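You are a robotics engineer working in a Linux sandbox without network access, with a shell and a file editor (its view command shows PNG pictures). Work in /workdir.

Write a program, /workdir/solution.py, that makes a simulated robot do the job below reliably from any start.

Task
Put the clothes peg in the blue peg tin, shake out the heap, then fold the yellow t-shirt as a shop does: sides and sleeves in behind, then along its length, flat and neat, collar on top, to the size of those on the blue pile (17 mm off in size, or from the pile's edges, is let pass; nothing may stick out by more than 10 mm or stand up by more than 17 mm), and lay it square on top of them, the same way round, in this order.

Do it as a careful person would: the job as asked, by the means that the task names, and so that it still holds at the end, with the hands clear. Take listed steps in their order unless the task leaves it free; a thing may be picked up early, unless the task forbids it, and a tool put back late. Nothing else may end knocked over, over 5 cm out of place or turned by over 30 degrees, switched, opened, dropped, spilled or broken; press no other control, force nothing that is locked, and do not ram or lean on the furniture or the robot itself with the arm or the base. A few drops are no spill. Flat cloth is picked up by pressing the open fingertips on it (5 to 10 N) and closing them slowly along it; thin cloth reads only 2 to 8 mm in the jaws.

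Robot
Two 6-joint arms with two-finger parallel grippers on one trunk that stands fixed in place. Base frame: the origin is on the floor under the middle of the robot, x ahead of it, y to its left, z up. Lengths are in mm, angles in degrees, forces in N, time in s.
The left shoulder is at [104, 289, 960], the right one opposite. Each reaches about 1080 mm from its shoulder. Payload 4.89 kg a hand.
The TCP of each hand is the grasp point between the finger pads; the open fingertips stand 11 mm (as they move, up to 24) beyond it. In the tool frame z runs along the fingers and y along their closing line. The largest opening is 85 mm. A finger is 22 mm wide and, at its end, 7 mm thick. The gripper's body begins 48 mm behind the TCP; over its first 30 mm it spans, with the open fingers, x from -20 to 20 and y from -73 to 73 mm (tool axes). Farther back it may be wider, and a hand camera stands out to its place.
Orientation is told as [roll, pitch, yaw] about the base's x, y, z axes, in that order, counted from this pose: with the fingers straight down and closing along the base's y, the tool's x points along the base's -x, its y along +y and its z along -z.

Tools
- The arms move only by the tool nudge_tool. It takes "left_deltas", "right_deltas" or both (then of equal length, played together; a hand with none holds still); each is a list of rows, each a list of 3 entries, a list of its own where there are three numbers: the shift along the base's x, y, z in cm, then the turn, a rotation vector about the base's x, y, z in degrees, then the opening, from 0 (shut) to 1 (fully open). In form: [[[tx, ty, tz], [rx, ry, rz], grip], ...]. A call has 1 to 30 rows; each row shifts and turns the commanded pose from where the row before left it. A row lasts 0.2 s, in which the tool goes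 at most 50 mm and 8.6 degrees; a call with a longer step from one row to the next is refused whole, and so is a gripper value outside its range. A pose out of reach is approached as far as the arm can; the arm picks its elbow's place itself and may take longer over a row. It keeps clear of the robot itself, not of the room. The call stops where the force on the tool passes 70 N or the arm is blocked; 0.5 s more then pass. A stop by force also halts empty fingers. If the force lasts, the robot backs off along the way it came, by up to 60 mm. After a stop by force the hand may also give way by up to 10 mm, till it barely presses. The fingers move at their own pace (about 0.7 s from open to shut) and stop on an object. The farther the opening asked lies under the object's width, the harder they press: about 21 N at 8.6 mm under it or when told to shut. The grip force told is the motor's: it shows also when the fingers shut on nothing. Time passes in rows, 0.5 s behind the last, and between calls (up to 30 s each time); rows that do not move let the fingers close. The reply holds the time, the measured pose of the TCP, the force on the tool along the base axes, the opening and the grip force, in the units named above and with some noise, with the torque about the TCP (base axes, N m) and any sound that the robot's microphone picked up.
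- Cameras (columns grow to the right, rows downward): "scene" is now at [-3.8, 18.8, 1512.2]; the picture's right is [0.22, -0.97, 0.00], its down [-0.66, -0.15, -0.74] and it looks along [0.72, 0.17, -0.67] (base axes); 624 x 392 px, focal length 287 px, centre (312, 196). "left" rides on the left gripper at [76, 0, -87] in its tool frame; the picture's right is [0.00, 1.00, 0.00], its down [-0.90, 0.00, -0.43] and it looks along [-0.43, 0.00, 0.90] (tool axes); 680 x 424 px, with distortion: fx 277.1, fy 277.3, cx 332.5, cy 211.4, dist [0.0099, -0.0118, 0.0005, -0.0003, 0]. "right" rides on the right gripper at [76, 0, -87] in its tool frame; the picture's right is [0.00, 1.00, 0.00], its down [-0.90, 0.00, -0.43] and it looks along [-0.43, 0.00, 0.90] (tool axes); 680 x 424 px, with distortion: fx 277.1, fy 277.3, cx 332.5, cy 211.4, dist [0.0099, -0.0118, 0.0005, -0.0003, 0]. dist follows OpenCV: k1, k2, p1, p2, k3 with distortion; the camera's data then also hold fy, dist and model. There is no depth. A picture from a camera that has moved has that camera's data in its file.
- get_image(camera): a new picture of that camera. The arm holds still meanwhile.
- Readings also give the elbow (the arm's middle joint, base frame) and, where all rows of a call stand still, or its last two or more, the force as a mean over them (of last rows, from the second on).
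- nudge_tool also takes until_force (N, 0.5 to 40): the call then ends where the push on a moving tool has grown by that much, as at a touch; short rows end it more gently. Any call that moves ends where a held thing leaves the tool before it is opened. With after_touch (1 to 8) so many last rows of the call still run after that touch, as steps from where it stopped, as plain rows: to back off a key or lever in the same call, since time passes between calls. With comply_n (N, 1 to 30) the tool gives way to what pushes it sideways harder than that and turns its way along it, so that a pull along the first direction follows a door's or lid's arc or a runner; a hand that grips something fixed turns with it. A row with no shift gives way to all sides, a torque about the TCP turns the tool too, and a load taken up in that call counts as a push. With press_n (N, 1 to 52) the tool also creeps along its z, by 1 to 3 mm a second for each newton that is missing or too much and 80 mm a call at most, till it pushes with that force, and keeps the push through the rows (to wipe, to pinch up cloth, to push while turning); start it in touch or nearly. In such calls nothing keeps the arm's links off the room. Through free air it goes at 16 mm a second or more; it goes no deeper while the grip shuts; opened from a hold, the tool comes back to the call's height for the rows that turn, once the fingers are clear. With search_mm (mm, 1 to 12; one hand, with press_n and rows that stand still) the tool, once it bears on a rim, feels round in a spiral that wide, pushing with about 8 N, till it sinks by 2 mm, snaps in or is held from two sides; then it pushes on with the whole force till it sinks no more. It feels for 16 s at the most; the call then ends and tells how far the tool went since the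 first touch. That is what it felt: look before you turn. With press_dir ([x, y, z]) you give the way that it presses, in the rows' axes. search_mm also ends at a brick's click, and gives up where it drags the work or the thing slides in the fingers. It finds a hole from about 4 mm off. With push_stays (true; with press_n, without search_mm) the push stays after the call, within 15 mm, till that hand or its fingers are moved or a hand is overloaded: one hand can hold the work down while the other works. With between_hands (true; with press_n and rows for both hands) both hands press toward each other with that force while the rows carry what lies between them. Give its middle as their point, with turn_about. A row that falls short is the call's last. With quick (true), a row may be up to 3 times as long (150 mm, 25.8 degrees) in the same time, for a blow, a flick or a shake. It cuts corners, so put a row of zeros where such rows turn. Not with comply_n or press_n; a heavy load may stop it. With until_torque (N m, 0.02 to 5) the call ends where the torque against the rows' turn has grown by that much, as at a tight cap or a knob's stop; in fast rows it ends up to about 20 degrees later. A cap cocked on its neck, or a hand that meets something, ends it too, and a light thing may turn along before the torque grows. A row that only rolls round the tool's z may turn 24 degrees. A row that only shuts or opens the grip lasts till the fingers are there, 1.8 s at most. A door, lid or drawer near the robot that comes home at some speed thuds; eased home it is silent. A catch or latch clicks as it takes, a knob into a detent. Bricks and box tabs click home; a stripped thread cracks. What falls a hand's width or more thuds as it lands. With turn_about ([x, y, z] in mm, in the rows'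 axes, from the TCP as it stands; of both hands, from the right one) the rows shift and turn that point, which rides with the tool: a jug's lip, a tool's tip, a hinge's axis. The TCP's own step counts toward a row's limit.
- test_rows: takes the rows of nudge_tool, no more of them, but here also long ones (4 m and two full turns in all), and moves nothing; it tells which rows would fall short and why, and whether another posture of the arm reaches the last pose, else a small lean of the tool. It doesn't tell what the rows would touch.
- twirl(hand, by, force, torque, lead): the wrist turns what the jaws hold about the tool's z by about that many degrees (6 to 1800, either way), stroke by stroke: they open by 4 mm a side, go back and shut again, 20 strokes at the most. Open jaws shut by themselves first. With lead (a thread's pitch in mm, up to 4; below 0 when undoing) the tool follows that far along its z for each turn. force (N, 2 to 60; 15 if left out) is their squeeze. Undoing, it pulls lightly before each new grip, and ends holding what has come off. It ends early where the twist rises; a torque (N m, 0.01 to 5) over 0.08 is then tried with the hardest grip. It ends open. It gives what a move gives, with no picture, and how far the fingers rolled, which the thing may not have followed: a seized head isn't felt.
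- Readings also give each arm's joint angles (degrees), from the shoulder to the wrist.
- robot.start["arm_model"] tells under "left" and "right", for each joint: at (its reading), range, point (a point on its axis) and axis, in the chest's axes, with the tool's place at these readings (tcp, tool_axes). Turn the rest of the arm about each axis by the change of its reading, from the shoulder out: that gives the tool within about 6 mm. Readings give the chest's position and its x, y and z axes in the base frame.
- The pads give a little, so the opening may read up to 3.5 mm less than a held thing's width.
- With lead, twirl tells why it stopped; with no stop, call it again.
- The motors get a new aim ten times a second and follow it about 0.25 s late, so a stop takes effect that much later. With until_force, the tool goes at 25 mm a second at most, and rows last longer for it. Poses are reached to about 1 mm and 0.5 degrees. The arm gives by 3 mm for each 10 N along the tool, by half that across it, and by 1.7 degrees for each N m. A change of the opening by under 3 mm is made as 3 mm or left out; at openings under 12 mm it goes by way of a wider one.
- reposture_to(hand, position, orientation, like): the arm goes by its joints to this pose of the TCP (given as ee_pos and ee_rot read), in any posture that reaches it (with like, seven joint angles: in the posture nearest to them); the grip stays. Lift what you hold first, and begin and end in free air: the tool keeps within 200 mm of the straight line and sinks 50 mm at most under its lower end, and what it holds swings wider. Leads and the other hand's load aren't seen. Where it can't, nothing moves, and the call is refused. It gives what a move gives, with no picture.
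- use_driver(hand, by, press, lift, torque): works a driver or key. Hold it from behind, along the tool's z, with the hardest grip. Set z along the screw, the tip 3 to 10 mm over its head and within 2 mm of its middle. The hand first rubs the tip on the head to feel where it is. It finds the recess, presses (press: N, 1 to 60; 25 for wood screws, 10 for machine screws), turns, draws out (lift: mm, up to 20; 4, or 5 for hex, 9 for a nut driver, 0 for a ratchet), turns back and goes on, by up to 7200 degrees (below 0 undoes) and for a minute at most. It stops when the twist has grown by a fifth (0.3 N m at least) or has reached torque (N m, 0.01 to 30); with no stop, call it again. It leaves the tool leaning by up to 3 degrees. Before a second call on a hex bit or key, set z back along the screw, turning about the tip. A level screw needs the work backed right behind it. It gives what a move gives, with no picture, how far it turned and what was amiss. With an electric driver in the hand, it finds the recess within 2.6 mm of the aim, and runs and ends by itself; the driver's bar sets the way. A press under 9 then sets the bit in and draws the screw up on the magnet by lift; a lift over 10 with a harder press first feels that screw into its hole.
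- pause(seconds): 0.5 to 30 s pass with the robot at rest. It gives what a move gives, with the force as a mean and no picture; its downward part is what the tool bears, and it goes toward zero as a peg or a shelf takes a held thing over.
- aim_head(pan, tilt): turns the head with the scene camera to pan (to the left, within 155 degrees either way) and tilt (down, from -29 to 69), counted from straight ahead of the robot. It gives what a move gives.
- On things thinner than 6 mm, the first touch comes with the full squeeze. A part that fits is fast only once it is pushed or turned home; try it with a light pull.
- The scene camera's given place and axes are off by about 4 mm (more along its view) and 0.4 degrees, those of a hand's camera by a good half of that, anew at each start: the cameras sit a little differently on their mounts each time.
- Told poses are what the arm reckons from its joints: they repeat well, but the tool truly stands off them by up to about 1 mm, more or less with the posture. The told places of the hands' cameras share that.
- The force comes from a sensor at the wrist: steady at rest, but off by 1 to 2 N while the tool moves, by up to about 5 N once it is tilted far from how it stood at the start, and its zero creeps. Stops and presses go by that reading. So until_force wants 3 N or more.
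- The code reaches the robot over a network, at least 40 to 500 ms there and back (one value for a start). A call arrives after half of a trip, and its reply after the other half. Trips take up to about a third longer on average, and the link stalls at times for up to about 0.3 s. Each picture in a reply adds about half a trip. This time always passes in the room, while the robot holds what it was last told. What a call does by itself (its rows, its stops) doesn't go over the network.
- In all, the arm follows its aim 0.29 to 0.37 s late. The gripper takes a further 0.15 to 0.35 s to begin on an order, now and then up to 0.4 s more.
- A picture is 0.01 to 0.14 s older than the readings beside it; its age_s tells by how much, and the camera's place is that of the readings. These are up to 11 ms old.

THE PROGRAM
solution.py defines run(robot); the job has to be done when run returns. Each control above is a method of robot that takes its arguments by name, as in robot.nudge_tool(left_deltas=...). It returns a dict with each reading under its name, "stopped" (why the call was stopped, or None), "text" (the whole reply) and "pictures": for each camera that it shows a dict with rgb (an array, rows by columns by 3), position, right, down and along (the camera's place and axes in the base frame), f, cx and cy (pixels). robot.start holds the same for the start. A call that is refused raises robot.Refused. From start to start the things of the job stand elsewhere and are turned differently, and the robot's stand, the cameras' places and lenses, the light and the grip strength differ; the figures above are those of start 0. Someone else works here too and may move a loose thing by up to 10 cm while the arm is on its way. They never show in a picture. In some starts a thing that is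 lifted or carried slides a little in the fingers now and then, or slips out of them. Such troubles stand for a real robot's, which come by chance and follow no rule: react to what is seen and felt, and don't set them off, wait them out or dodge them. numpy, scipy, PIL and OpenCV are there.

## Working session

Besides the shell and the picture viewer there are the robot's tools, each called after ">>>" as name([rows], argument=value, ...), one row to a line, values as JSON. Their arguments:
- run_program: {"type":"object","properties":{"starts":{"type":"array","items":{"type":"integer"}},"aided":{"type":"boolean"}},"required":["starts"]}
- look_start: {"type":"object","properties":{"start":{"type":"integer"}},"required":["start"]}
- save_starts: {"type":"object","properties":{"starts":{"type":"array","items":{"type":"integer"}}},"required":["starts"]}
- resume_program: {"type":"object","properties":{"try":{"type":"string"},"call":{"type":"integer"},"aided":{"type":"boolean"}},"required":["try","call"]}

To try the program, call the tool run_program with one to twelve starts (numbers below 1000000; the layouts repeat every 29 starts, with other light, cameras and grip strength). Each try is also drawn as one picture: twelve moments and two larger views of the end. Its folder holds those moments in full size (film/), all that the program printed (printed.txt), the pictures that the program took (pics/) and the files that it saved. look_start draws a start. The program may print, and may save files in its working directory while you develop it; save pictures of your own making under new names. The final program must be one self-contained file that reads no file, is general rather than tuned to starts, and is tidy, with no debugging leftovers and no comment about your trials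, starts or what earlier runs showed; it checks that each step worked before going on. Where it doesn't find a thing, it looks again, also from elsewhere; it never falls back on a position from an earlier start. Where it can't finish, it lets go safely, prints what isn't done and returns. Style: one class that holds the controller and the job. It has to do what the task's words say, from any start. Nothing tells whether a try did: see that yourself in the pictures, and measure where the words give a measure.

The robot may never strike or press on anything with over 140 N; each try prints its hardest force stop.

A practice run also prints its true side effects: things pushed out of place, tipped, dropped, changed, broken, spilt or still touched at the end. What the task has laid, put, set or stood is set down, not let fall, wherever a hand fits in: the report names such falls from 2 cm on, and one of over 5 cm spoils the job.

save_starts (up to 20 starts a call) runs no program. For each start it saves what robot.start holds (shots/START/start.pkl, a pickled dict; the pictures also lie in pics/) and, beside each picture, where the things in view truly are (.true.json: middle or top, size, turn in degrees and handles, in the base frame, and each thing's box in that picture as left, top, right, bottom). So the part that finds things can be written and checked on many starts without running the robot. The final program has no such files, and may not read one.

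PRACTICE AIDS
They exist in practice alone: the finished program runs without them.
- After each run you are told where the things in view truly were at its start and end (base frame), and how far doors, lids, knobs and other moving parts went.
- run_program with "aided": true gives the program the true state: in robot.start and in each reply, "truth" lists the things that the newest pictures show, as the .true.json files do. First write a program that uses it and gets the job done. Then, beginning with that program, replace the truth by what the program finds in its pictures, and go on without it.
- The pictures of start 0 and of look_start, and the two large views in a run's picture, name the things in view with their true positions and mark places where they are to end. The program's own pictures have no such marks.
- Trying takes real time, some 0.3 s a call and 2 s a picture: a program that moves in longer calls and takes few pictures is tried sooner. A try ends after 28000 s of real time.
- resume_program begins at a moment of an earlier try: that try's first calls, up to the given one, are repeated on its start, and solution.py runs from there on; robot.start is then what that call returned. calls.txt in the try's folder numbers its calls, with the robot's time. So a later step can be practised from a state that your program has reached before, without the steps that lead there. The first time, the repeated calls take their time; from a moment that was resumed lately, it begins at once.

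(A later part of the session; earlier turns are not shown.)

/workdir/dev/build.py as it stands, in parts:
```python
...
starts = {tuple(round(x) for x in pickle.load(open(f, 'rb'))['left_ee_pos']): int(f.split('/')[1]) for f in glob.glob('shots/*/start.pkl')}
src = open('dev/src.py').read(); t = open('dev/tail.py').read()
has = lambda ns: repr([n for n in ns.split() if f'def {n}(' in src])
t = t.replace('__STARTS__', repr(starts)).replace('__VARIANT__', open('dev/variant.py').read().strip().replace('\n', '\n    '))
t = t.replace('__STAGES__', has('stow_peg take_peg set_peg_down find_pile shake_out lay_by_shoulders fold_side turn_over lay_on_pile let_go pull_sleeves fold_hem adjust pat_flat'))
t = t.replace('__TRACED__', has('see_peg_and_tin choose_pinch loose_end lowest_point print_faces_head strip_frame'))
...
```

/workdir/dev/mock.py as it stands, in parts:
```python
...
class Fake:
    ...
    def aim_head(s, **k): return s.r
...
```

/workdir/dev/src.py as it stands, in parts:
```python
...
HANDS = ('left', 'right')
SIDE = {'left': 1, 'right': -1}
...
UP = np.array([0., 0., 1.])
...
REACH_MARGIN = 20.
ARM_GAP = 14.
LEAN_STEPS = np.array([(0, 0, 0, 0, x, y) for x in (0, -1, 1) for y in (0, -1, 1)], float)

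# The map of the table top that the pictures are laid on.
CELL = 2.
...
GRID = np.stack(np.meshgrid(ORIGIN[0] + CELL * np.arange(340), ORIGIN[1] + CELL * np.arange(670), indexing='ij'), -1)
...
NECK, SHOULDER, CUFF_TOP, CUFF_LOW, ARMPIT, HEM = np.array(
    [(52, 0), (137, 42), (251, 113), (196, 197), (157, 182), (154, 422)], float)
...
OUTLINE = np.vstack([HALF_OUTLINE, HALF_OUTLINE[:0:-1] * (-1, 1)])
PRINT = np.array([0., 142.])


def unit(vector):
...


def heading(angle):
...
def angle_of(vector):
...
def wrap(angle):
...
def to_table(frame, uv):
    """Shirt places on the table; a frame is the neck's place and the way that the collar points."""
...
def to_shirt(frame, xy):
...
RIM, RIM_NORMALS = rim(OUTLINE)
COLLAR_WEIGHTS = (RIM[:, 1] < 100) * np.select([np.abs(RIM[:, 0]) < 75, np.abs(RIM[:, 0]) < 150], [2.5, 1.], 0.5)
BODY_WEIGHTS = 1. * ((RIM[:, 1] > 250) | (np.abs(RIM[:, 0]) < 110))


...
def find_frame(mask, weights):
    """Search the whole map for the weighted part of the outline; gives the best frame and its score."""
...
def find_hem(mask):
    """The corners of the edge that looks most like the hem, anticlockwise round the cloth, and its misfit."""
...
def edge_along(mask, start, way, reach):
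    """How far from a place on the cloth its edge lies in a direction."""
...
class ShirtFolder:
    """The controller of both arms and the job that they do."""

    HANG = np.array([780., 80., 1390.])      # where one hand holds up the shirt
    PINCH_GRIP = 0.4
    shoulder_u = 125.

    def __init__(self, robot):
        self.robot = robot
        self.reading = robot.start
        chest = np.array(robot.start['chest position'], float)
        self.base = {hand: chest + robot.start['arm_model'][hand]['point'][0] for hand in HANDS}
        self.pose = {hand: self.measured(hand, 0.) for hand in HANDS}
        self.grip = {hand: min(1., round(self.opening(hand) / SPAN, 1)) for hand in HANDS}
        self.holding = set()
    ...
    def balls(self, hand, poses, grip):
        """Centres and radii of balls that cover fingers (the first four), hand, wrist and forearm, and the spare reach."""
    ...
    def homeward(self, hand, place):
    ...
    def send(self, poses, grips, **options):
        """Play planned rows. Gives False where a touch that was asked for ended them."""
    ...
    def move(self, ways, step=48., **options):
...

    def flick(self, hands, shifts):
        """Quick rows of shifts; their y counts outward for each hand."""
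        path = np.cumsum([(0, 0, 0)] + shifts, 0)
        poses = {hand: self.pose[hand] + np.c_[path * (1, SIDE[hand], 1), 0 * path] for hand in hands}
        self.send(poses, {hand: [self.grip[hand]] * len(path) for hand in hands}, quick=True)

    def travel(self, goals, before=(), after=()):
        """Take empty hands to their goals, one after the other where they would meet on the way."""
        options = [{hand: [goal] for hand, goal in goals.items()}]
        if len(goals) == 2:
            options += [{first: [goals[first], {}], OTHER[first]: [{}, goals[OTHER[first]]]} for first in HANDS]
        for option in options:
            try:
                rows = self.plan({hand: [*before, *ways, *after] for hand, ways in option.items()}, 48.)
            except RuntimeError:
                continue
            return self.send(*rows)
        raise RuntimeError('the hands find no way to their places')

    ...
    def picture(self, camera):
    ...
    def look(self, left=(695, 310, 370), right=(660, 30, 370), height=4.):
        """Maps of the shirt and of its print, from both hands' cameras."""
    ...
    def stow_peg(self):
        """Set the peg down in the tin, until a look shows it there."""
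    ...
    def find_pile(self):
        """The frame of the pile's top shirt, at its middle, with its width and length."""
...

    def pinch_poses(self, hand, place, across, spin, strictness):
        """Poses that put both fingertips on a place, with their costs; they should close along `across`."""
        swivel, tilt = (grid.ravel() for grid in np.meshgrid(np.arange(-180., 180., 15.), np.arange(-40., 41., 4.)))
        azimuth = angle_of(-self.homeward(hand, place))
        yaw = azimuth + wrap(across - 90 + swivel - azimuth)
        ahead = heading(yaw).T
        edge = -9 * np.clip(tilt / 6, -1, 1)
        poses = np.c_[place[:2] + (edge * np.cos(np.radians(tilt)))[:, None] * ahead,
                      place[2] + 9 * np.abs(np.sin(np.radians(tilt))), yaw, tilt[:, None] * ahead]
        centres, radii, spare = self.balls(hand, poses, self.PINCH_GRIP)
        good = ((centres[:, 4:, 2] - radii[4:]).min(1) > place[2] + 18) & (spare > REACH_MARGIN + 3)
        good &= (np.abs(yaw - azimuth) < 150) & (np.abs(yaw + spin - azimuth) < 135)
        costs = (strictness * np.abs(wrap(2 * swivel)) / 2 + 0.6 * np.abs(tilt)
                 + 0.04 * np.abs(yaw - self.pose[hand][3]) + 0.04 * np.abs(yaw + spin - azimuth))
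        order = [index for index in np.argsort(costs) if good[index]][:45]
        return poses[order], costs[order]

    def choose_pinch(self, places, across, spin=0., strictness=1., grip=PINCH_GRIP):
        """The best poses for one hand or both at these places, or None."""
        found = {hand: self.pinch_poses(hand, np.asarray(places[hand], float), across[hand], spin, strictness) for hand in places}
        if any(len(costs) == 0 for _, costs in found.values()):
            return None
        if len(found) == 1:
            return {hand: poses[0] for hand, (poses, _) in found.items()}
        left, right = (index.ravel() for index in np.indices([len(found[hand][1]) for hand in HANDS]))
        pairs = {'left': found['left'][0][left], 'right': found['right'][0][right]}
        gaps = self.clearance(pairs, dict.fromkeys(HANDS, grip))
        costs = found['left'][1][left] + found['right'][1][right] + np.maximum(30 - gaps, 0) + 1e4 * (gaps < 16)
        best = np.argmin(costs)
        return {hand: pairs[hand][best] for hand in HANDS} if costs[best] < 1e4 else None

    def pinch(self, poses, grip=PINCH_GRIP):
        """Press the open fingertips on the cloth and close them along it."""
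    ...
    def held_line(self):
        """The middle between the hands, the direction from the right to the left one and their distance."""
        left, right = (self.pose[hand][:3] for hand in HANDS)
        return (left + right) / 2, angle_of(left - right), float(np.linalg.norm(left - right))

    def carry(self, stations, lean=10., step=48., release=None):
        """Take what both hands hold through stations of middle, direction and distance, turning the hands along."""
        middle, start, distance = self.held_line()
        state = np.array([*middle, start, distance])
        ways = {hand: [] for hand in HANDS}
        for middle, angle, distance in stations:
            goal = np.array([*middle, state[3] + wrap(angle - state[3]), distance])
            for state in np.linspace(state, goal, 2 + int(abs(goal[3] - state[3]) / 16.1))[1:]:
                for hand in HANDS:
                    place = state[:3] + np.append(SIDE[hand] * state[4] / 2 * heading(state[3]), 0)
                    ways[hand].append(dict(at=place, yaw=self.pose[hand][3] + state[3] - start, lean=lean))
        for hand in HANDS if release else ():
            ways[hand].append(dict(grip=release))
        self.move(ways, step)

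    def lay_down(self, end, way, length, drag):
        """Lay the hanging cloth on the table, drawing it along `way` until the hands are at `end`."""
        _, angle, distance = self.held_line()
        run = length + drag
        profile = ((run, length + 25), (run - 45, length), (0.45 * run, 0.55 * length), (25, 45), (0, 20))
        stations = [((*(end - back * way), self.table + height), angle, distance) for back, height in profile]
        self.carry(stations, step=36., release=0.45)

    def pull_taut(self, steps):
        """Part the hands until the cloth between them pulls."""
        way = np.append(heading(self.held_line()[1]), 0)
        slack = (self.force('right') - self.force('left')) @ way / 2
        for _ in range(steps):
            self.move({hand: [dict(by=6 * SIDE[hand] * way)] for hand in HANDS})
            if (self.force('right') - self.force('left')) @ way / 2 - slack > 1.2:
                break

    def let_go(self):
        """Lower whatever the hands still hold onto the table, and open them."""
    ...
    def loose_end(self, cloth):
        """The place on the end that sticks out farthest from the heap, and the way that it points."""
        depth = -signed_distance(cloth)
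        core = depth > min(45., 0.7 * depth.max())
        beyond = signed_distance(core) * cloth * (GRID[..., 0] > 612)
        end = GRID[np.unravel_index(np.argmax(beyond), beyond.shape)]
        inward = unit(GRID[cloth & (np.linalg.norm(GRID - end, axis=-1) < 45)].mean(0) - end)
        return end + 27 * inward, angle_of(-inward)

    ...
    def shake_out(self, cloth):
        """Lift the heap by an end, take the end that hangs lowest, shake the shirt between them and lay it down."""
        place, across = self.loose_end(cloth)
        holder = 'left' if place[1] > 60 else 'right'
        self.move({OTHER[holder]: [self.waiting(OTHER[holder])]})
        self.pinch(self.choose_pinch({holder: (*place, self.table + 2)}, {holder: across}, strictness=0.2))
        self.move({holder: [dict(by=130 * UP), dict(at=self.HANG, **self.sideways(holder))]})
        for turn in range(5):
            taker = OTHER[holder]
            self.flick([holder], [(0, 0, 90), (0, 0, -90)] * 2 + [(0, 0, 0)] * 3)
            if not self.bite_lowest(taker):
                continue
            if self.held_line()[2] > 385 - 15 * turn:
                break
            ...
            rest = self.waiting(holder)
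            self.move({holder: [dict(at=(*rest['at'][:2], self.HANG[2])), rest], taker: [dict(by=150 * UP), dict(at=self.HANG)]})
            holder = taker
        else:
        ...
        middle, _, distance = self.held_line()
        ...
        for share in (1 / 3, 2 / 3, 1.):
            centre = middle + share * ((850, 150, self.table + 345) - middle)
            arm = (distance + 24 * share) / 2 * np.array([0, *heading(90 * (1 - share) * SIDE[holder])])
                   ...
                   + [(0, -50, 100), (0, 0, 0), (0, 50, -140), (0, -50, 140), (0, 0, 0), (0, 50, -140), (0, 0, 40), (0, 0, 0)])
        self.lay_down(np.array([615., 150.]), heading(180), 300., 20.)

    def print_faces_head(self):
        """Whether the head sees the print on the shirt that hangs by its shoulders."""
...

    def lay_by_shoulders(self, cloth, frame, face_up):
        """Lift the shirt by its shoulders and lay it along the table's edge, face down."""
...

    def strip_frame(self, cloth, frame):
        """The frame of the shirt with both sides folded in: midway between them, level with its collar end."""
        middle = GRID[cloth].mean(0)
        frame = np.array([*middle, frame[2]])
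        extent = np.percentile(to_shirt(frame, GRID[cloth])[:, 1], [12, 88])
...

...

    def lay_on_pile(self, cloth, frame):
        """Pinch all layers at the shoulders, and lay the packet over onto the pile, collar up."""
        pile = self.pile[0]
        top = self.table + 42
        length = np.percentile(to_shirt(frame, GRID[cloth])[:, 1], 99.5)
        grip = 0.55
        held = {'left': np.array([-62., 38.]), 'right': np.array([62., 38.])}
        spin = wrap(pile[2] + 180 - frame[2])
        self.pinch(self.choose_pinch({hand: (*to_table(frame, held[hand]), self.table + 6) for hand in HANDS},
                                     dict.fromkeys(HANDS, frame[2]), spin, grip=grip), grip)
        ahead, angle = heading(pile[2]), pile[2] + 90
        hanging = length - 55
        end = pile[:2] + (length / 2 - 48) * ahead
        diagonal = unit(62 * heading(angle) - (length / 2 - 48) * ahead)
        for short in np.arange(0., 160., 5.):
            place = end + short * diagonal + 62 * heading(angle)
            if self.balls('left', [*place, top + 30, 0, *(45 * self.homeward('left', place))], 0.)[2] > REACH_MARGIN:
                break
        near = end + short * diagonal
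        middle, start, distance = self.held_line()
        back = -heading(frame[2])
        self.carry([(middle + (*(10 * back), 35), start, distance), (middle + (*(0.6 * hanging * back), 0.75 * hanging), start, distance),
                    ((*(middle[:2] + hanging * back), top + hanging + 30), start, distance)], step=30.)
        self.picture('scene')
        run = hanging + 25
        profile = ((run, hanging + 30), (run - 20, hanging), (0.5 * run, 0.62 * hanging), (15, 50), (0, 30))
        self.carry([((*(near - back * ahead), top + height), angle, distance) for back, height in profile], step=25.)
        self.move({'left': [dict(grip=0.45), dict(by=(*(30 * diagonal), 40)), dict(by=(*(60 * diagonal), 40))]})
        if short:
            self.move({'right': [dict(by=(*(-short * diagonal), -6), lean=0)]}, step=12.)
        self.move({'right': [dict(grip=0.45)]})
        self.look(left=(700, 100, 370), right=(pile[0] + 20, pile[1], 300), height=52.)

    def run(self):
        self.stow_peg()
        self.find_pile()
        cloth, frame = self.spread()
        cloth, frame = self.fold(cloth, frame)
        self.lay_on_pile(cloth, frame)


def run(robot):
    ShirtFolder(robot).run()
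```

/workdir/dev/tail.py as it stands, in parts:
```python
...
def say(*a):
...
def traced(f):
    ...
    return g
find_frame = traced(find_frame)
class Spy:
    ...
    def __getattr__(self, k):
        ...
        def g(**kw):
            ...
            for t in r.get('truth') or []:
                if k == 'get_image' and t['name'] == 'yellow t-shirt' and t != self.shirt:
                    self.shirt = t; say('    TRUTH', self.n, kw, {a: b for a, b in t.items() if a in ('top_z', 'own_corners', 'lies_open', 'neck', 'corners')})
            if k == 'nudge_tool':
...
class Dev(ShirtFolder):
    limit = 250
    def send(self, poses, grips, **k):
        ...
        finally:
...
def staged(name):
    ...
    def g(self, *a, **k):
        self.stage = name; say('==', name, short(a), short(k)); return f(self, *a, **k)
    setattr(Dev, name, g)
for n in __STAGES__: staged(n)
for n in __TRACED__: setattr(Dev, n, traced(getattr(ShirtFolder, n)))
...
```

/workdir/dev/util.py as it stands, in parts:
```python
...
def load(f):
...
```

View /workdir/dev/v.png

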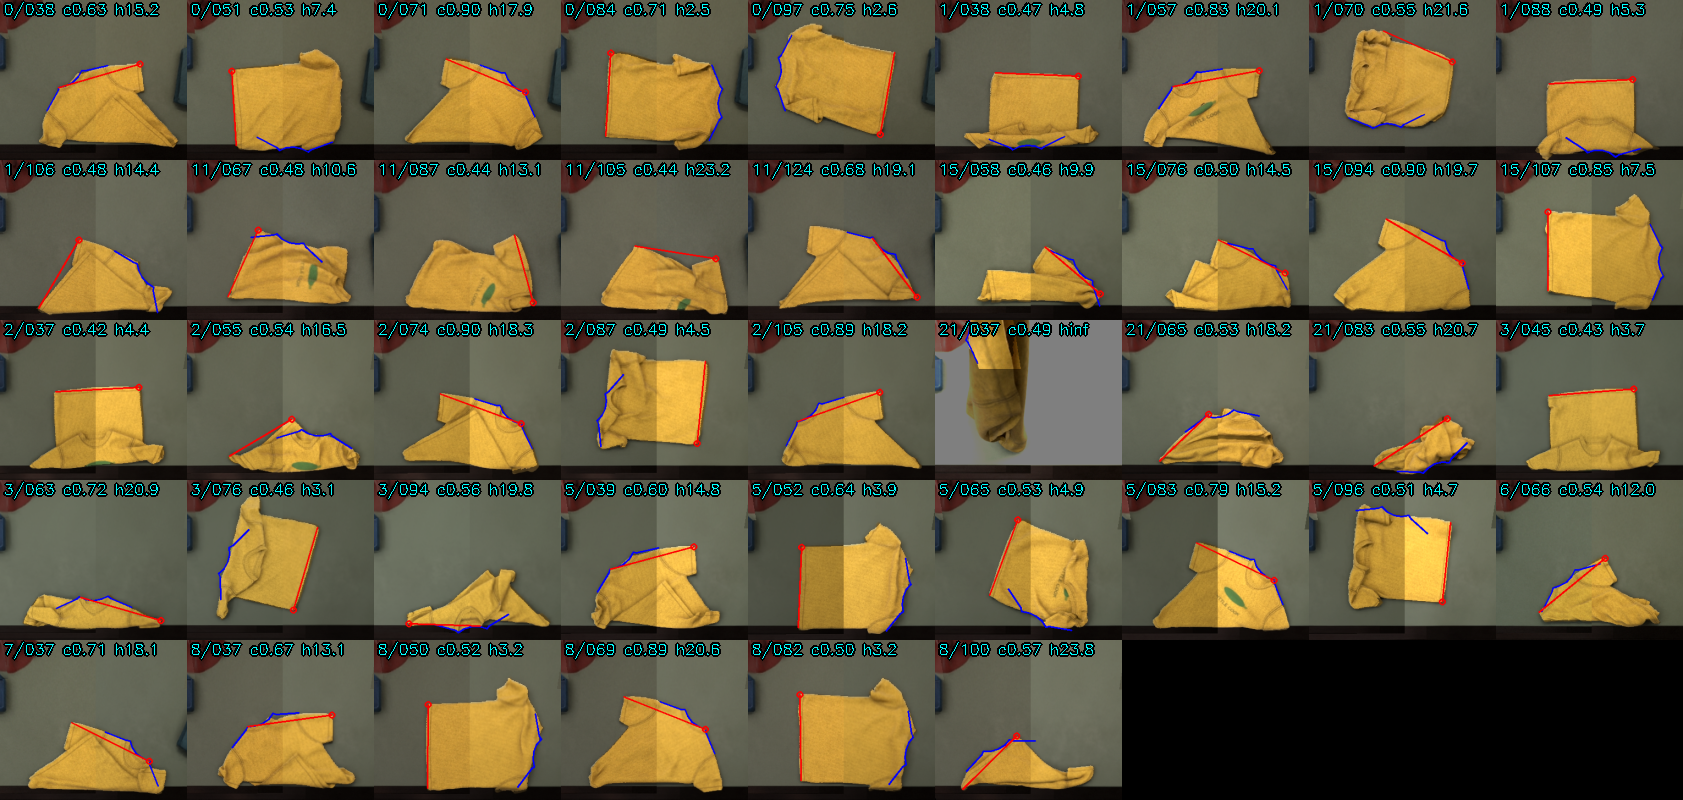

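```bash
cd /workdir && cat > dev/t6.py <<'E'
import sys,pickle; sys.path.insert(0,'/workdir')
exec(open('dev/src.py').read()); exec(open('dev/util.py').read())
class R: pass
r=R(); r.start=pickle.load(open('shots/0/start.pkl','rb')); F=ShirtFolder(r)
print(glob.glob('shots/0/*')+glob.glob('shots/0/pics/*'))
def best(place,floor,maxlean=90):
    P=np.array([[*place,yaw,*(l*heading(angle_of(F.homeward('left',np.array(place)))+d))] for l in range(0,maxlean+1,5) for yaw in (-120,-90,-60,-30,0,30,60,90,180) for d in (-20,-10,0,10,20)],float)
    c,rad,sp=F.balls('left',P,0.4); ok=(c[:,4:,2]-rad[4:]).min(1)>floor
    i=np.argmax(np.where(ok,sp,-1e9)); return round(sp[i]),round(np.linalg.norm(P[i,4:]))
for s in range(29):
    t=json.load(open(glob.glob(f'shots/{s}/**/*scene.true.json',recursive=True)[0]))
    t=t if isinstance(t,list) else t['things']
    p=[x for x in t if 'pile' in x['name']][0]
    if s==0: print(p)
    c=np.array(p.get('middle',p.get('top'))[:2]); a=wrap(2*(p['turn']-0))/2 if 'turn' in p else 0
    if s==0: pass
    a=(a+45)%90-45
    sh=c+70*heading(a)+55*heading(a+90); st=c+100*heading(a)+50*heading(a+90); ne=c-90*heading(a)+55*heading(a+90)
    print(s,c,round(a),'shoulder45',best([*sh,805],790,45)[0],'shoulder',best([*sh,805],790),'Fstart',best([*st,990],790),'near',best([*ne,800],790,45))
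E
python dev/t6.py
```

```text
['shots/0/start.pkl', 'shots/0/pics', 'shots/0/pics/000_scene.png', 'shots/0/pics/000_left.json', 'shots/0/pics/000_left.png', 'shots/0/pics/000_scene.json', 'shots/0/pics/000_scene.true.json', 'shots/0/pics/000_right.true.json', 'shots/0/pics/000_right.png', 'shots/0/pics/000_left.true.json', 'shots/0/pics/000_right.json']Traceback (most recent call last):
  File "/workdir/dev/t6.py", line 13, in <module>
    p=[x for x in t if 'pile' in x['name']][0]
      ~~~~~~~~~~~~~~~~~~~~~~~~~~~~~~~~~~~~~^^^
IndexError: list index out of range
```

```bash
cd /workdir && python -c "
import json
for x in json.load(open('shots/0/pics/000_scene.true.json')): print(x)
for x in json.load(open('shots/21/pics/000_scene.true.json')):
    if 'blue' in x['name']: print(x)" | cut -c1-420
```

```text
time_s
thingsTraceback (most recent call last):
  File "<string>", line 5, in <module>
    if 'blue' in x['name']: print(x)
                 ~^^^^^^^^
TypeError: string indices must be integers, not 'str'
```

```bash
cd /workdir && python -c "
import json
for x in json.load(open('shots/0/pics/000_scene.true.json'))['things']: print(x)
for x in json.load(open('shots/21/pics/000_scene.true.json'))['things']:
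    if 'blue' in x['name']: print(x)" | cut -c1-420
```

```text
{'name': 'clothes peg', 'centre': [817.0, 438.0, 745.0], 'size': [16.0, 72.0, 11.0], 'yaw': -122.0, 'tilt': 0, 'foot_top_z': [740.0, 751.0], 'box': [248, 182, 264, 193]}
{'name': 'peg tin', 'top': [920.0, 540.0, 744.0], 'size': [84.0, 114.0], 'yaw': -90.0}
{'name': 'yellow t-shirt', 'centre': [807.0, 36.0, 772.0], 'corners': [[709.0, 80.0, 742.0], [878.0, -64.0, 744.0], [908.0, -15.0, 744.0], [759.0, 153.0, 748.0]], 'top_z': 851.0, 'own_corners': [[886.0, 40.0, 741.0], [814.0, 31.0, 741.0], [758.0, 134.0, 741.0], [862.0, -41.0, 741.0]], 'lies_open': 0.21, 'neck': [723.0, 58.0, 745.0], 'box': [321, 181, 380, 222]}
{'name': 'blue peg tin', 'centre': [920.0, 540.0, 755.0], 'size': [90.0, 120.0, 30.0], 'yaw': -90.0, 'tilt': 0, 'foot_top_z': [740.0, 770.0], 'box': [257, 156, 285, 178]}
```

```bash
cd /workdir && python -c "
import json,glob
seen=set()
for f in sorted(glob.glob('shots/*/pics/*.true.json')):
  for x in json.load(open(f))['things']:
    if x['name'] not in seen: seen.add(x['name']); print(f,x)" | cut -c1-420; grep -il pile runs/011_start21/*.txt; grep -i "pile\|blue" runs/011_start21/printed.txt | head
```

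```text
shots/0/pics/000_left.true.json {'name': 'clothes peg', 'centre': [817.0, 438.0, 745.0], 'size': [16.0, 72.0, 11.0], 'yaw': -122.0, 'tilt': 0, 'foot_top_z': [740.0, 751.0], 'box': [332, 301, 356, 330]}
shots/0/pics/000_left.true.json {'name': 'peg tin', 'top': [920.0, 540.0, 744.0], 'size': [84.0, 114.0], 'yaw': -90.0}
shots/0/pics/000_left.true.json {'name': 'yellow t-shirt', 'centre': [807.0, 36.0, 772.0], 'corners': [[709.0, 80.0, 742.0], [878.0, -64.0, 744.0], [908.0, -15.0, 744.0], [759.0, 153.0, 748.0]], 'top_z': 851.0, 'own_corners': [[886.0, 40.0, 741.0], [814.0, 31.0, 741.0], [758.0, 134.0, 741.0], [862.0, -41.0, 741.0]], 'lies_open': 0.21, 'neck': [723.0, 58.0, 745.0], 'box': [72, 270, 185, 364]}
shots/10/pics/000_left.true.json {'name': 'folded blue t-shirt', 'centre': [842.0, -242.0, 771.0], 'size': [189.0, 229.0, 21.0], 'yaw': -68.0, 'tilt': 0, 'foot_top_z': [761.0, 782.0], 'box': [-28, 319, 2, 366]}
shots/11/pics/000_left.true.json {'name': 'blue peg tin', 'centre': [920.0, 540.0, 755.0], 'size': [90.0, 120.0, 30.0], 'yaw': -90.0, 'tilt': 0, 'foot_top_z': [740.0, 770.0], 'box': [328, 288, 380, 347]}
shots/19/pics/000_left.true.json {'name': 'red fry carton', 'centre': [860.0, 740.0, 752.0], 'size': [54.0, 118.0, 24.0], 'yaw': -90.0, 'tilt': 0, 'foot_top_z': [740.0, 764.0], 'box': [413, 285, 444, 342]}
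runs/011_start21/log.txt
```

```bash
cd /workdir && cat > dev/t6.py <<'E'
import sys,pickle,re; sys.path.insert(0,'/workdir')
exec(open('dev/src.py').read()); exec(open('dev/util.py').read())
class R: pass
r=R(); r.start=pickle.load(open('shots/0/start.pkl','rb')); F=ShirtFolder(r)
def best(place,floor,maxlean=90):
    P=np.array([[*place,yaw,*(l*heading(angle_of(F.homeward('left',np.array(place)))+d))] for l in range(0,maxlean+1,5) for yaw in (-120,-90,-60,-30,0,30,60,90,180) for d in (-20,-10,0,10,20)],float)
    c,rad,sp=F.balls('left',P,0.4); ok=(c[:,4:,2]-rad[4:]).min(1)>floor
    i=np.argmax(np.where(ok,sp,-1e9)); return round(sp[i]),round(np.linalg.norm(P[i,4:]))
piles={}
for s in range(29):
    for f in glob.glob(f'shots/{s}/pics/*.true.json')+glob.glob(f'runs/*_start{s}/pics/*.true.json'):
        for x in json.load(open(f))['things']:
            if 'folded' in x['name'] and x['centre'][2]>765: piles[s]=(x['centre'][:2],x['yaw']+90)
    for f in glob.glob(f'runs/011_start{s}/log.txt'):
        m=eval(open(f).read().strip().split('\n')[-1][5:]); print(s,m,piles.get(s)); piles.setdefault(s,(m[0][:2],m[0][2]))
for s,(c,a) in piles.items():
    c=np.array(c)
    sh=c+70*heading(a)+55*heading(a+90); st=c+100*heading(a)+50*heading(a+90); ne=c-90*heading(a)+55*heading(a+90)
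    print(s,c,round(a),'shoulder45',best([*sh,805],790,45)[0],'shoulder',best([*sh,805],790),'Fstart',best([*st,990],790),'near',best([*ne,800],790,45))
E
python dev/t6.py
```

```text
0 [[822.3, -217.9, -8.5], 176.43, 212.58] None
1 [[823.9, -380.3, -14.6], 180.05, 215.39] None
2 [[833.7, -298.0, -3.7], 175.11, 212.2] None
3 [[803.3, -368.4, 23.0], 181.82, 214.69] None
5 [[740.6, -325.9, 1.5], 181.4, 214.37] ([747.0, -334.0], 2.0)
6 [[847.2, -305.6, 18.4], 180.62, 217.3] None
7 [[785.3, -241.7, -24.9], 180.15, 216.63] ([789.0, -245.0], -25.0)
8 [[773.5, -363.5, -18.4], 179.98, 214.77] ([781.0, -363.0], -19.0)
11 [[759.9, -247.5, 3.7], 177.58, 203.96] ([758.0, -248.0], 5.0)
12 [[837.5, -223.2, -9.9], 177.48, 213.38] ([844.0, -220.0], -10.0)
15 [[827.3, -305.5, -30.3], 177.05, 212.96] None
21 [[855.1, -357.8, 26.0], 181.3, 212.64] None
0 [ 822.3 -217.9] -8 shoulder45 58 shoulder (73, 60) Fstart (55, 70) near (199, 45)
1 [ 823.9 -380.3] -15 shoulder45 -55 shoulder (-39, 60) Fstart (-58, 70) near (85, 45)
2 [ 833.7 -298. ] -4 shoulder45 7 shoulder (22, 60) Fstart (5, 70) near (136, 45)
3 [ 803.3 -368.4] 23 shoulder45 26 shoulder (41, 60) Fstart (35, 70) near (83, 45)
4 [ 768. -245.] 25 shoulder45 137 shoulder (152, 60) Fstart (145, 70) near (199, 45)
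5 [ 747. -334.] 2 shoulder45 59 shoulder (74, 60) Fstart (60, 70) near (167, 45)
6 [ 847.2 -305.6] 18 shoulder45 26 shoulder (41, 60) Fstart (31, 70) near (106, 45)
7 [ 789. -245.] -25 shoulder45 46 shoulder (61, 60) Fstart (42, 70) near (203, 45)
8 [ 781. -363.] -19 shoulder45 -18 shoulder (-2, 60) Fstart (-21, 70) near (128, 45)
9 [ 737. -239.] 2 shoulder45 129 shoulder (144, 60) Fstart (130, 70) near (246, 45)
10 [ 842. -242.] 22 shoulder45 74 shoulder (89, 60) Fstart (80, 70) near (151, 45)
11 [ 758. -248.] 5 shoulder45 112 shoulder (126, 60) Fstart (113, 70) near (222, 45)
12 [ 844. -220.] -10 shoulder45 36 shoulder (52, 60) Fstart (33, 70) near (181, 45)
15 [ 827.3 -305.5] -30 shoulder45 -29 shoulder (-13, 60) Fstart (-33, 70) near (130, 45)
16 [ 803. -256.] -10 shoulder45 48 shoulder (63, 60) Fstart (45, 70) near (189, 45)
17 [ 816. -248.] 17 shoulder45 84 shoulder (99, 60) Fstart (88, 70) near (171, 45)
20 [ 786. -233.] -4 shoulder45 85 shoulder (100, 60) Fstart (83, 70) near (216, 45)
21 [ 855.1 -357.8] 26 shoulder45 -2 shoulder (14, 60) Fstart (7, 70) near (53, 45)
24 [ 774. -251.] 14 shoulder45 111 shoulder (126, 60) Fstart (115, 70) near (202, 45)
```

```bash
cd /workdir
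python - <<'E'
s=open('dev/src.py').read()
def cut(a,b,new):
    global s
    i=s.index(a); j=s.index(b,i); s=s[:i]+new+s[j:]
s=s.replace("PRINT = np.array([0., 142.])\n","WIDTH, LENGTH = 189., 229.      # of a folded shirt\n")
s=s.replace("BODY_WEIGHTS = 1. * ((RIM[:, 1] > 250) | (np.abs(RIM[:, 0]) < 110))\n","")
s=s.replace("    shoulder_u = 125.\n","    style = 0\n    finish = 0\n")
cut("    def flick(","    def travel(",'''    def flick(self, hands, shifts):
        """Quick rows of shifts: across the line between the hands, outward along it, and up."""
        path = np.cumsum([(0, 0, 0)] + shifts, 0)
        angle = self.held_line()[1]
        poses = {hand: self.pose[hand] + np.c_[path[:, :2] @ [heading(angle - 90), SIDE[hand] * heading(angle)], path[:, 2], 0 * path]
                 for hand in hands}
        self.send(poses, {hand: [self.grip[hand]] * len(path) for hand in hands}, quick=True)

''')
s=s.replace("def pinch_poses(self, hand, place, across, spin, strictness):","def pinch_poses(self, hand, place, across, spin, strictness, lean):")
s=s.replace("+ 0.6 * np.abs(tilt)\n","+ 0.6 * np.linalg.norm(poses[:, 4:] - lean, axis=1)\n")
s=s.replace("strictness=1., grip=PINCH_GRIP):","strictness=1., grip=PINCH_GRIP, lean=(0., 0.)):")
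s=s.replace("across[hand], spin, strictness) for hand in places}","across, spin, strictness, lean) for hand in places}")
s=s.replace("if any(len(costs) == 0 for _, costs in found.values()):","if any(len(found[hand][1]) == 0 or places[hand][0] < NEAR_EDGE for hand in places):")
s=s.replace("ARM_GAP = 14.\n","ARM_GAP = 14.\nNEAR_EDGE = 606.          # least x at which a pinch has the table under it\n")
s=s.replace("{holder: across}, strictness=0.2","across, strictness=0.2")
s=s.replace("return (left + right) / 2, angle_of(left - right), float","return (left + right) / 2, 90 + wrap(angle_of(left - right) - 90), float")
s=s.replace("goal = np.array([*middle, state[3] + wrap(angle - state[3]), distance])","goal = np.array([*middle, angle, distance])")
cut("    def lay_down(","    def pull_taut(",'''    def lay_down(self, end, way, angle, length, drag, height=20.):
        """Lay the hanging cloth on the table, drawing it along `way` until the hands are at `end`."""
        distance = self.held_line()[2]
        run = length + drag
        profile = ((run, length + 25), (run, length + 5), (run - 35, length - 20), (0.45 * run, 0.5 * length), (25, height + 22), (0, height))
        stations = [((*(end - back * heading(way)), self.table + up), angle, distance) for back, up in profile]
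        self.carry(stations, step=36., release=0.45)

    def lay_out(self, places, across, end, way, angle, length, drag, strictness=0.3, height=20.):
        """Lift the shirt by two places until it hangs, shake it, and lay it down with the hands in a line at `angle`."""
        start = 90 + wrap(angle_of(places['left'] - places['right']) - 90)
        self.pinch(self.choose_pinch({hand: (*places[hand], self.table + 1) for hand in HANDS}, across, angle - start, strictness))
        middle, start, distance = self.held_line()
        self.carry([(middle + 60 * UP, start, distance - 10), ((790, 160, self.table + length + 45), (start + angle) / 2, distance - 22)])
        self.pull_taut(4)
        self.flick(HANDS, [(0, -3, 0), (0, -30, 90), (0, 0, 0), (0, 30, -120), (0, 0, 30), (0, 0, 0), (0, 0, 0)])
        self.picture('scene')
        self.lay_down(np.array(end), way, angle, length, drag, height)

''')
s=s.replace("(850, 150, self.table + 345)","(850, 180, self.table + 345)")
s=s.replace("self.lay_down(np.array([615., 150.]), heading(180), 300., 20.)","self.lay_down(np.array([655., 180.]), 180., 90., 300., 10.)")
cut("    def print_faces_head(","    def strip_frame(",'''    def lay_by_shoulders(self, cloth, frame):
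        """Lay the shirt out along the table's edge from a hold at its shoulders, which frees the hem."""
        places = {}
        for side in (1, -1):
            inside = to_table(frame, (side * 125, 72))
            places[side] = inside + (max(edge_along(cloth, inside, heading(frame[2]), 50), 20) - 25) * heading(frame[2])
        left = 1 if (places[1] - places[-1]) @ (0.3, 1) > 0 else -1
        self.lay_out({'left': places[left], 'right': places[-left]}, frame[2], (825., 355.), 88., -2., 360., 25.)

    def lay_by_hem(self, corners, face_up):
        """Lay the shirt out from a hold at its hem; face up, if the hands can take the corners that way round."""
        along = unit(corners[1] - corners[0])
        inward = heading(angle_of(along) + 90)
        places = [corners[0] + 19 * along + 21 * inward, corners[1] - 19 * along + 21 * inward]
        left = int(along[1] > 0) if abs(along[1]) > 0.45 else int(face_up)
        self.lay_out({'left': places[left], 'right': places[1 - left]}, angle_of(inward), (800., -15.), -90., 0., 390., 20., 0.15)

    def spread(self):
        """Get the shirt to lie flat and face up with its collar to the left; gives its frame and its hem's corners."""
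        self.robot.aim_head(pan=5, tilt=28)
        for attempt in range(14):
            try:
                cloth, motif = self.look() if attempt else self.look(left=(830, 250, 300), right=(790, -130, 300))
                face_up = motif.sum() * CELL ** 2 > 900
                corners, misfit = find_hem(cloth)
                frame, score = find_frame(cloth, COLLAR_WEIGHTS)
                if misfit < 9:
                    middle = to_shirt(frame, corners.mean(0))
                    if face_up and score > 0.6 and abs(middle[0]) < 70 and abs(middle[1] - HEM[1]) < 20 and abs(wrap(frame[2] - 90)) < 25:
                        return frame, corners
                    self.lay_by_hem(corners, face_up)
                elif score > 0.59 and attempt:
                    self.lay_by_shoulders(cloth, frame)
                else:
                    self.shake_out(cloth)
            except RuntimeError:
                self.let_go()
        raise RuntimeError('the shirt did not come to lie flat')

    # ------------------------------------------------------------------ folding

    def fold_first_side(self, frame, corners):
        """Pinch up the near fold line and turn the shirt over by it, so that this side falls onto the back."""
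        along = unit(corners[1] - corners[0])
        places = {'left': to_table(frame, (WIDTH / 2, 47)),
                  'right': corners[0] + (HEM[0] - WIDTH / 2 + 5) * along + 19 * heading(frame[2])}
        self.lay_out(places, angle_of(along), (935., 165.), 0., 90., 330., 10., strictness=1., height=12.)

    def turn_over(self, places, goals, flaps, outward, across, grip=PINCH_GRIP, thickness=1., landing=12., drag_height=15.,
                  leans=(0., 0.), short=20.):
        """Pinch an edge at two places, draw it to the goals, and turn it over; flaps are their distances from the fold."""
        spin = wrap(angle_of(goals['left'] - goals['right']) - angle_of(places['left'] - places['right']))
        self.pinch(self.choose_pinch({hand: (*places[hand], self.table + thickness) for hand in HANDS},
                                     across, spin, grip=grip, lean=leans[0] * heading(outward)), grip)
        way = heading(outward + spin)
        ways = {}
        for hand in HANDS:
            radius = flaps[hand] - 12
            fold = goals[hand] - (12 + np.sqrt(max(radius ** 2 - drag_height ** 2, 0))) * way
            ways[hand] = [dict(by=10 * UP), dict(at=(*goals[hand], self.table + drag_height), yaw=self.pose[hand][3] + spin)]
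            for angle in (45, 80, 110, 140, 165, 180):
                out, rise = heading(angle)
                height = max(landing, 0.7 * radius * rise + 8, drag_height * (angle < 100))
                reach = flaps[hand] - (6 if out > 0 else short)
                ways[hand].append(dict(at=(*(fold + reach * out * way), self.table + height), lean=np.interp(angle, (0, 180), leans) * way))
            ways[hand].append(dict(grip=0.35))
        self.move(ways, step=30.)

    def side_edge(self, cloth, frame, side, stations):
        """Where the cloth ends on one side of its middle line, at places along it."""
        return np.array([side * edge_along(cloth, to_table(frame, (0, v)), side * heading(frame[2] + 90), 300) for v in stations])

    def fold_second_side(self, cloth):
        """Take the near sleeve and hem corner, draw the shirt nearer, and turn that side onto the back."""
        frame = np.array([840., GRID[cloth][:, 1].max(), 90.])
        stations = np.arange(60., 400., 15.)
        slope, offset = np.polyfit(stations, self.side_edge(cloth, frame, -1, stations), 1)
        frame = np.array([*to_table(frame, (offset + WIDTH / 2, 0)), frame[2] - np.degrees(np.arctan(slope))])
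        uv = to_shirt(frame, GRID[cloth])
        tip = uv[np.argmax(uv @ (1, -0.2))]
        corner = uv[np.argmax(uv @ (1, 1) * (uv[:, 1] > 330))]
        if self.style < 2:
            held = {'left': tip + (-25, 14), 'right': corner + (-8, -23)}
            across, grip = frame[2], 0.4
        else:
            held = {'left': tip + (-25, 14), 'right': corner + (-15, -16)}
            across, grip = frame[2] + 90, 0.3
        goal = np.array([725., 385., 90.])
        self.turn_over({hand: to_table(frame, held[hand]) for hand in HANDS}, {hand: to_table(goal, held[hand]) for hand in HANDS},
                       {'left': held['left'][0] - WIDTH / 2, 'right': held['right'][0] - WIDTH / 2 + 8}, frame[2] + 90, across, grip,
                       leans=(30., -35.) if self.style == 1 else (0., 0.))

    def fold_hem(self, cloth, frame):
        """Turn the lower half over onto the upper one."""
        hem = {side: 380 + edge_along(cloth, to_table(frame, (side * 60, 380)), -heading(frame[2]), 80) for side in (1, -1)}
        held = {'left': (-60, hem[-1] - 21), 'right': (60, hem[1] - 21)}
        goal = np.array([frame[0] + 10, 270., 90.])
        self.turn_over({hand: to_table(frame, held[hand]) for hand in HANDS}, {hand: to_table(goal, held[hand]) + (0, 35) for hand in HANDS},
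                       {hand: held[hand][1] - LENGTH for hand in HANDS}, frame[2] + 180, frame[2], thickness=4., landing=22., drag_height=100.)

    def fold(self, frame, corners):
        """Fold both sides in and the hem up to the shoulders; gives the packet's map and frame."""
        self.fold_first_side(frame, corners)
        self.fold_second_side(self.look(height=6.)[0])
        cloth, _ = self.look(left=(730, 310, 330), right=(690, 30, 330), height=8.)
        self.fold_hem(cloth, self.strip_frame(cloth))
        cloth, _ = self.look(left=(730, 270, 280), right=(690, 10, 280), height=10.)
        return cloth, self.strip_frame(cloth)

''')
s=s.replace("def strip_frame(self, cloth, frame):","def strip_frame(self, cloth):").replace("frame = np.array([*middle, frame[2]])","frame = np.array([*middle, 90.])")
cut("    def lay_on_pile(","\n\ndef run(robot)",'''    def lay_on_pile(self, cloth, frame):
        """Pinch all layers at one end, and lay the packet over onto the pile, collar up."""
        pile = self.pile[0]
        top = self.table + 42
        length = np.percentile(to_shirt(frame, GRID[cloth])[:, 1], 99.5)
        grip = 0.55
        end_sign = 1 if self.finish == 0 else -1
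        v = 42. if self.finish == 0 else length - 24
        held = {'left': np.array([-60., v]), 'right': np.array([60., v])}
        spin = wrap(pile[2] + 180 - frame[2])
        self.pinch(self.choose_pinch({hand: (*to_table(frame, held[hand]), self.table + 6) for hand in HANDS}, frame[2], spin, grip=grip), grip)
        ahead, angle = end_sign * heading(pile[2]), pile[2] + 90
        hanging = length / 2 + abs(v - length / 2) - 15
        end = pile[:2] + (abs(v - length / 2) - 8) * ahead
        diagonal = unit(60 * heading(angle) - 80 * heading(pile[2]))
        for short in np.arange(0., 160., 5.):
            place = pile[:2] + 85 * heading(pile[2]) + short * diagonal + 60 * heading(angle)
            if self.balls('left', [*place, top + 30, 0, *(50 * self.homeward('left', place))], 0.)[2] > REACH_MARGIN:
                break
        near = end + short * diagonal
        middle, start, distance = self.held_line()
        back = -end_sign * heading(frame[2])
        self.carry([(middle + (*(10 * back), 35), start, distance), (middle + (*(0.6 * hanging * back), 0.75 * hanging), start, distance),
                    ((*(middle[:2] + hanging * back), top + hanging + 30), start, distance)], step=30.)
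        self.picture('scene')
        run = hanging + 5
        profile = ((run, hanging + 30), (run, hanging + 3), (run - 30, hanging - 15), (0.45 * run, 0.56 * hanging), (15, 45), (0, 25))
        self.carry([((*(near - back * ahead), top + height), angle, distance) for back, height in profile], step=25.)
        self.move({'left': [dict(grip=0.45), dict(by=(*(30 * diagonal), 40)), dict(by=(*(60 * diagonal), 40))]})
        if short:
            self.move({'right': [dict(by=(*(-short * diagonal), -6), lean=0)]}, step=12.)
        self.move({'right': [dict(grip=0.45)]})
        self.look(left=(700, 100, 370), right=(pile[0] + 20, pile[1], 300), height=52.)

    def run(self):
        self.stow_peg()
        self.find_pile()
        cloth, frame = self.fold(*self.spread())
        self.lay_on_pile(cloth, frame)
''')
s=s.replace("(GRID[..., 0] > 612)","(GRID[..., 0] > NEAR_EDGE + 12)")
open('dev/src.py','w').write(s)
t=open('dev/tail.py').read()
t=t.replace("find_frame = traced(find_frame)","find_frame = traced(find_frame); find_hem = traced(find_hem)")
t=t.replace("self.stage = name; say('==', name, short(a), short(k)); return f(self, *a, **k)","""self.stage = name; say('==', name, short(a), short(k))
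        try: return f(self, *a, **k)
        except RuntimeError as e: say('   ERROR', name, e); raise""")
t=t.replace("if k == 'get_image' and t['name'] == 'yellow t-shirt' and t != self.shirt:","if k == 'get_image' and kw['camera'] != 'scene' and t['name'] == 'yellow t-shirt' and t != self.shirt and t['top_z'] < 900:")
t=t.replace("if a in ('top_z', 'own_corners', 'lies_open', 'neck', 'corners')})","if a not in ('name', 'box', 'centre')})")
t=t.replace("limit = 250","limit = 330")
open('dev/tail.py','w').write(t)
b=open('dev/build.py').read()
b=b.replace("lay_by_shoulders fold_side turn_over","lay_by_shoulders lay_by_hem fold_first_side fold_second_side")
open('dev/build.py','w').write(b)
E
cat > dev/variant.py <<'E'
d.style = {0:0,1:1,2:2,3:0,4:1,5:2,7:0,8:1,9:2,14:0,16:1,12:2}.get(s,0); d.finish = s % 2
say('start', s, 'style', d.style, d.finish)
E
cat dev/mock.py
```

```text
import sys, os, pickle, time
sys.path.insert(0, '/workdir'); os.makedirs('/tmp/m', exist_ok=True)
import numpy as np, cv2
import solution as S
from solution import *
os.chdir('/tmp/m')
def clip(poly, n, c):
    out = []
    for a, b in zip(poly, np.roll(poly, -1, 0)):
        da, db = a @ n - c, b @ n - c
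        if da <= 0: out.append(a)
        if da * db < 0: out.append(a + (b - a) * da / (da - db))
    return np.array(out)
def fold(polys, n, c):
    n = np.array(n, float); out = []
    for p in polys:
        a, b = clip(p, n, c), clip(p, -n, -c)
        if len(a): out.append(a)
        if len(b): out.append(b - 2 * (b @ n - c)[:, None] * n)
    return out
def rect(c, w, l, a): return to_table(np.array([*c, a]), np.array([(-w, -l), (w, -l), (w, l), (-w, l)]) / 2)
class Fake:
    class Refused(Exception): pass
    def __init__(s, start, pile):
        s.start = pickle.load(open(f'/workdir/shots/{start}/start.pkl', 'rb')); s.r = dict(s.start); s.t = 0
        s.R = {h: Rotation.from_euler('xyz', s.r[h + '_ee_rot'], degrees=True).as_matrix() @ DOWN for h in HANDS}
        s.P = {h: np.array(s.r[h + '_ee_pos']) for h in HANDS}; s.g = {h: 1 for h in HANDS}
        s.peg = (np.array([850., 420]), -30); s.pile = pile; s.inpeg = False
        s.frame = np.array([810., 40, 0]); s.polys = [np.array([(-70, -70), (70, -80), (90, -20), (150, -20), (150, 30), (70, 70), (-70, 70.)])]; s.front = False; s.hangprint = True
    def aim_head(s, **k): return s.r
    def nudge_tool(s, **k):
        s.r = dict(s.r); s.r['stopped'] = None; s.r['text'] = ''
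        for h in HANDS:
            rows = k.get(h + '_deltas', [])
            assert len(rows) <= 30
            for d, rv, g in rows:
                m = 3 if k.get('quick') else 1
                assert np.linalg.norm(d) <= 5 * m and np.linalg.norm(rv) <= 8.6 * m and 0 <= g <= 1, (d, rv, g)
                s.P[h] = s.P[h] + 10 * np.array(d); s.R[h] = Rotation.from_rotvec(rv, degrees=True).as_matrix() @ s.R[h]
                tip = s.P[h] + 24 * s.R[h][:, 2]
                if g == 0 and s.g[h] > 0 and np.linalg.norm(tip[:2] - s.peg[0]) < 10 and tip[2] < 750 and s.peg[0][1] < 500: s.inpeg = True
                if g > 0 and s.inpeg: s.inpeg = False; s.peg = (tip[:2], 0)
                s.g[h] = g
                if 'until_force' in k and tip[2] < 739: s.r['stopped'] = 'touch'; break
                assert tip[2] > 737, tip
            s.r[h + '_ee_pos'] = np.round(s.P[h], 1).tolist(); s.r[h + '_ee_rot'] = Rotation.from_matrix(s.R[h] @ DOWN).as_euler('xyz', degrees=True).tolist()
            s.r[h + '_opening'] = 85 * s.g[h] or (15 if s.inpeg else 3)
        s.t += 0.9 + 0.2 * max(len(v) for a, v in k.items() if 'deltas' in a); s.r['time_s'] = s.t
        return s.r
    def get_image(s, camera):
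        p = dict(s.start['pictures'][camera]); s.t += .4
        if camera != 'scene':
            R = s.R[camera]; p.update(position=s.P[camera] + R @ [76, 0, -87], right=R @ [0, 1, 0], down=R @ unit([-.9, 0, -.43]), along=R @ unit([-.43, 0, .9]))
        else: p.update(right=np.array([0, -1., 0]), down=np.array([-.47, 0, -.883]), along=np.array([.883, 0, -.47]))
        im = np.zeros_like(p['rgb']); im[:] = (165, 168, 140)
        def draw(P, z, c):
            P = np.c_[P, np.full(len(P), z)] if z else P
            cv2.fillPoly(im, [np.round(np.c_[project(p, P)] * 16).astype(np.int32)], c, shift=4)
        draw(rect((920, 540), 90, 120, 0), 766, (60, 92, 130)); draw(rect(s.peg[0], 16, 72, s.peg[1]), 748, (170, 120, 60))
        draw(to_table(s.pile, np.array([(-94, -105), (-50, -114), (0, -98), (50, -114), (94, -105), (94, 114), (-94, 114)])), 778, (75, 125, 150))
        up = [h for h in HANDS if s.g[h] == 0 and s.P[h][2] > 950]
        if len(up) == 1:
            for a in (0, 60, 120): draw(s.P[up[0]] + np.array([(0, 0, 0), (*(50 * heading(a)), -300), (0, 0, -425), (*(-50 * heading(a)), -300)]), 0, (220, 170, 60))
        elif len(up) == 2:
            m = (s.P['left'] + s.P['right']) / 2
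            draw(m + np.array([(0, 160, 0), (0, -160, 0), (0, -160, -400), (0, 160, -400)]), 0, (220, 170, 60))
            if s.hangprint: draw(m + np.array([(0, 40, -90), (0, -40, -90), (0, -40, -120), (0, 40, -120)]), 0, (60, 110, 50))
        else:
            for q in s.polys: draw(to_table(s.frame, q), 744, (220, 170, 60))
            if s.front: draw(to_table(s.frame, rect((0, 142), 35, 95, 0)), 744, (60, 110, 50))
        p['rgb'] = im
        return {'pictures': {camera: p}}
def trial(start, pile, mirror, wrong):
    f = Fake(start, np.array(pile, float)); f.hangprint = not wrong
    class M(Dev):
        limit = 900
        def shake_out(s, *a):
            super().shake_out(*a)
            n = unit([-332 * mirror, -415]) * -1; f.polys = fold([OUTLINE], n, n @ (252 * mirror, 116))
            f.frame = np.array([835., 150 + 95 * mirror, 38.6 * mirror])
        def lay_by_shoulders(s, *a):
            super().lay_by_shoulders(*a); m, ang, _ = s.held_line()
            c = ang + 90 if f.hangprint else ang - 90
            f.frame = np.array([*(m[:2] + 55 * heading(c)), c]); f.polys = [OUTLINE]; f.hangprint = True
        def fold_side(s, c, fr, side, u, goal):
            super().fold_side(c, fr, side, u, goal); f.frame = goal; f.polys = fold(f.polys, (side, 0), side * u)
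        def turn_over(s, *a, **k):
            super().turn_over(*a, **k)
            if 'landing' in k: f.polys = fold(f.polys, (0, 1), 231); f.frame = np.array([f.frame[0] + 10, 250, 90])
    say('######', start, pile, mirror, wrong)
    d = M(Spy(f)); d.stage = ''; d.shoulder_u = [105, 125, 145, 170][start % 4]; t = time.process_time()
    try: d.run()
    except Exception as e: say(traceback.format_exc()); print('FAILED', d.stage, repr(e))
    print(start, 'sim', round(f.t), 'calls', d.robot.n, 'cpu', round(time.process_time() - t, 1))
if __name__ == '__main__':
    open('log.txt', 'w')
    for a in [(0, (826, -355, -22), 1, 0), (1, (737, -239, 2), -1, 1), (2, (860, -340, 22), -1, 0), (3, (790, -230, -31), 1, 1)]: trial(*a)
```

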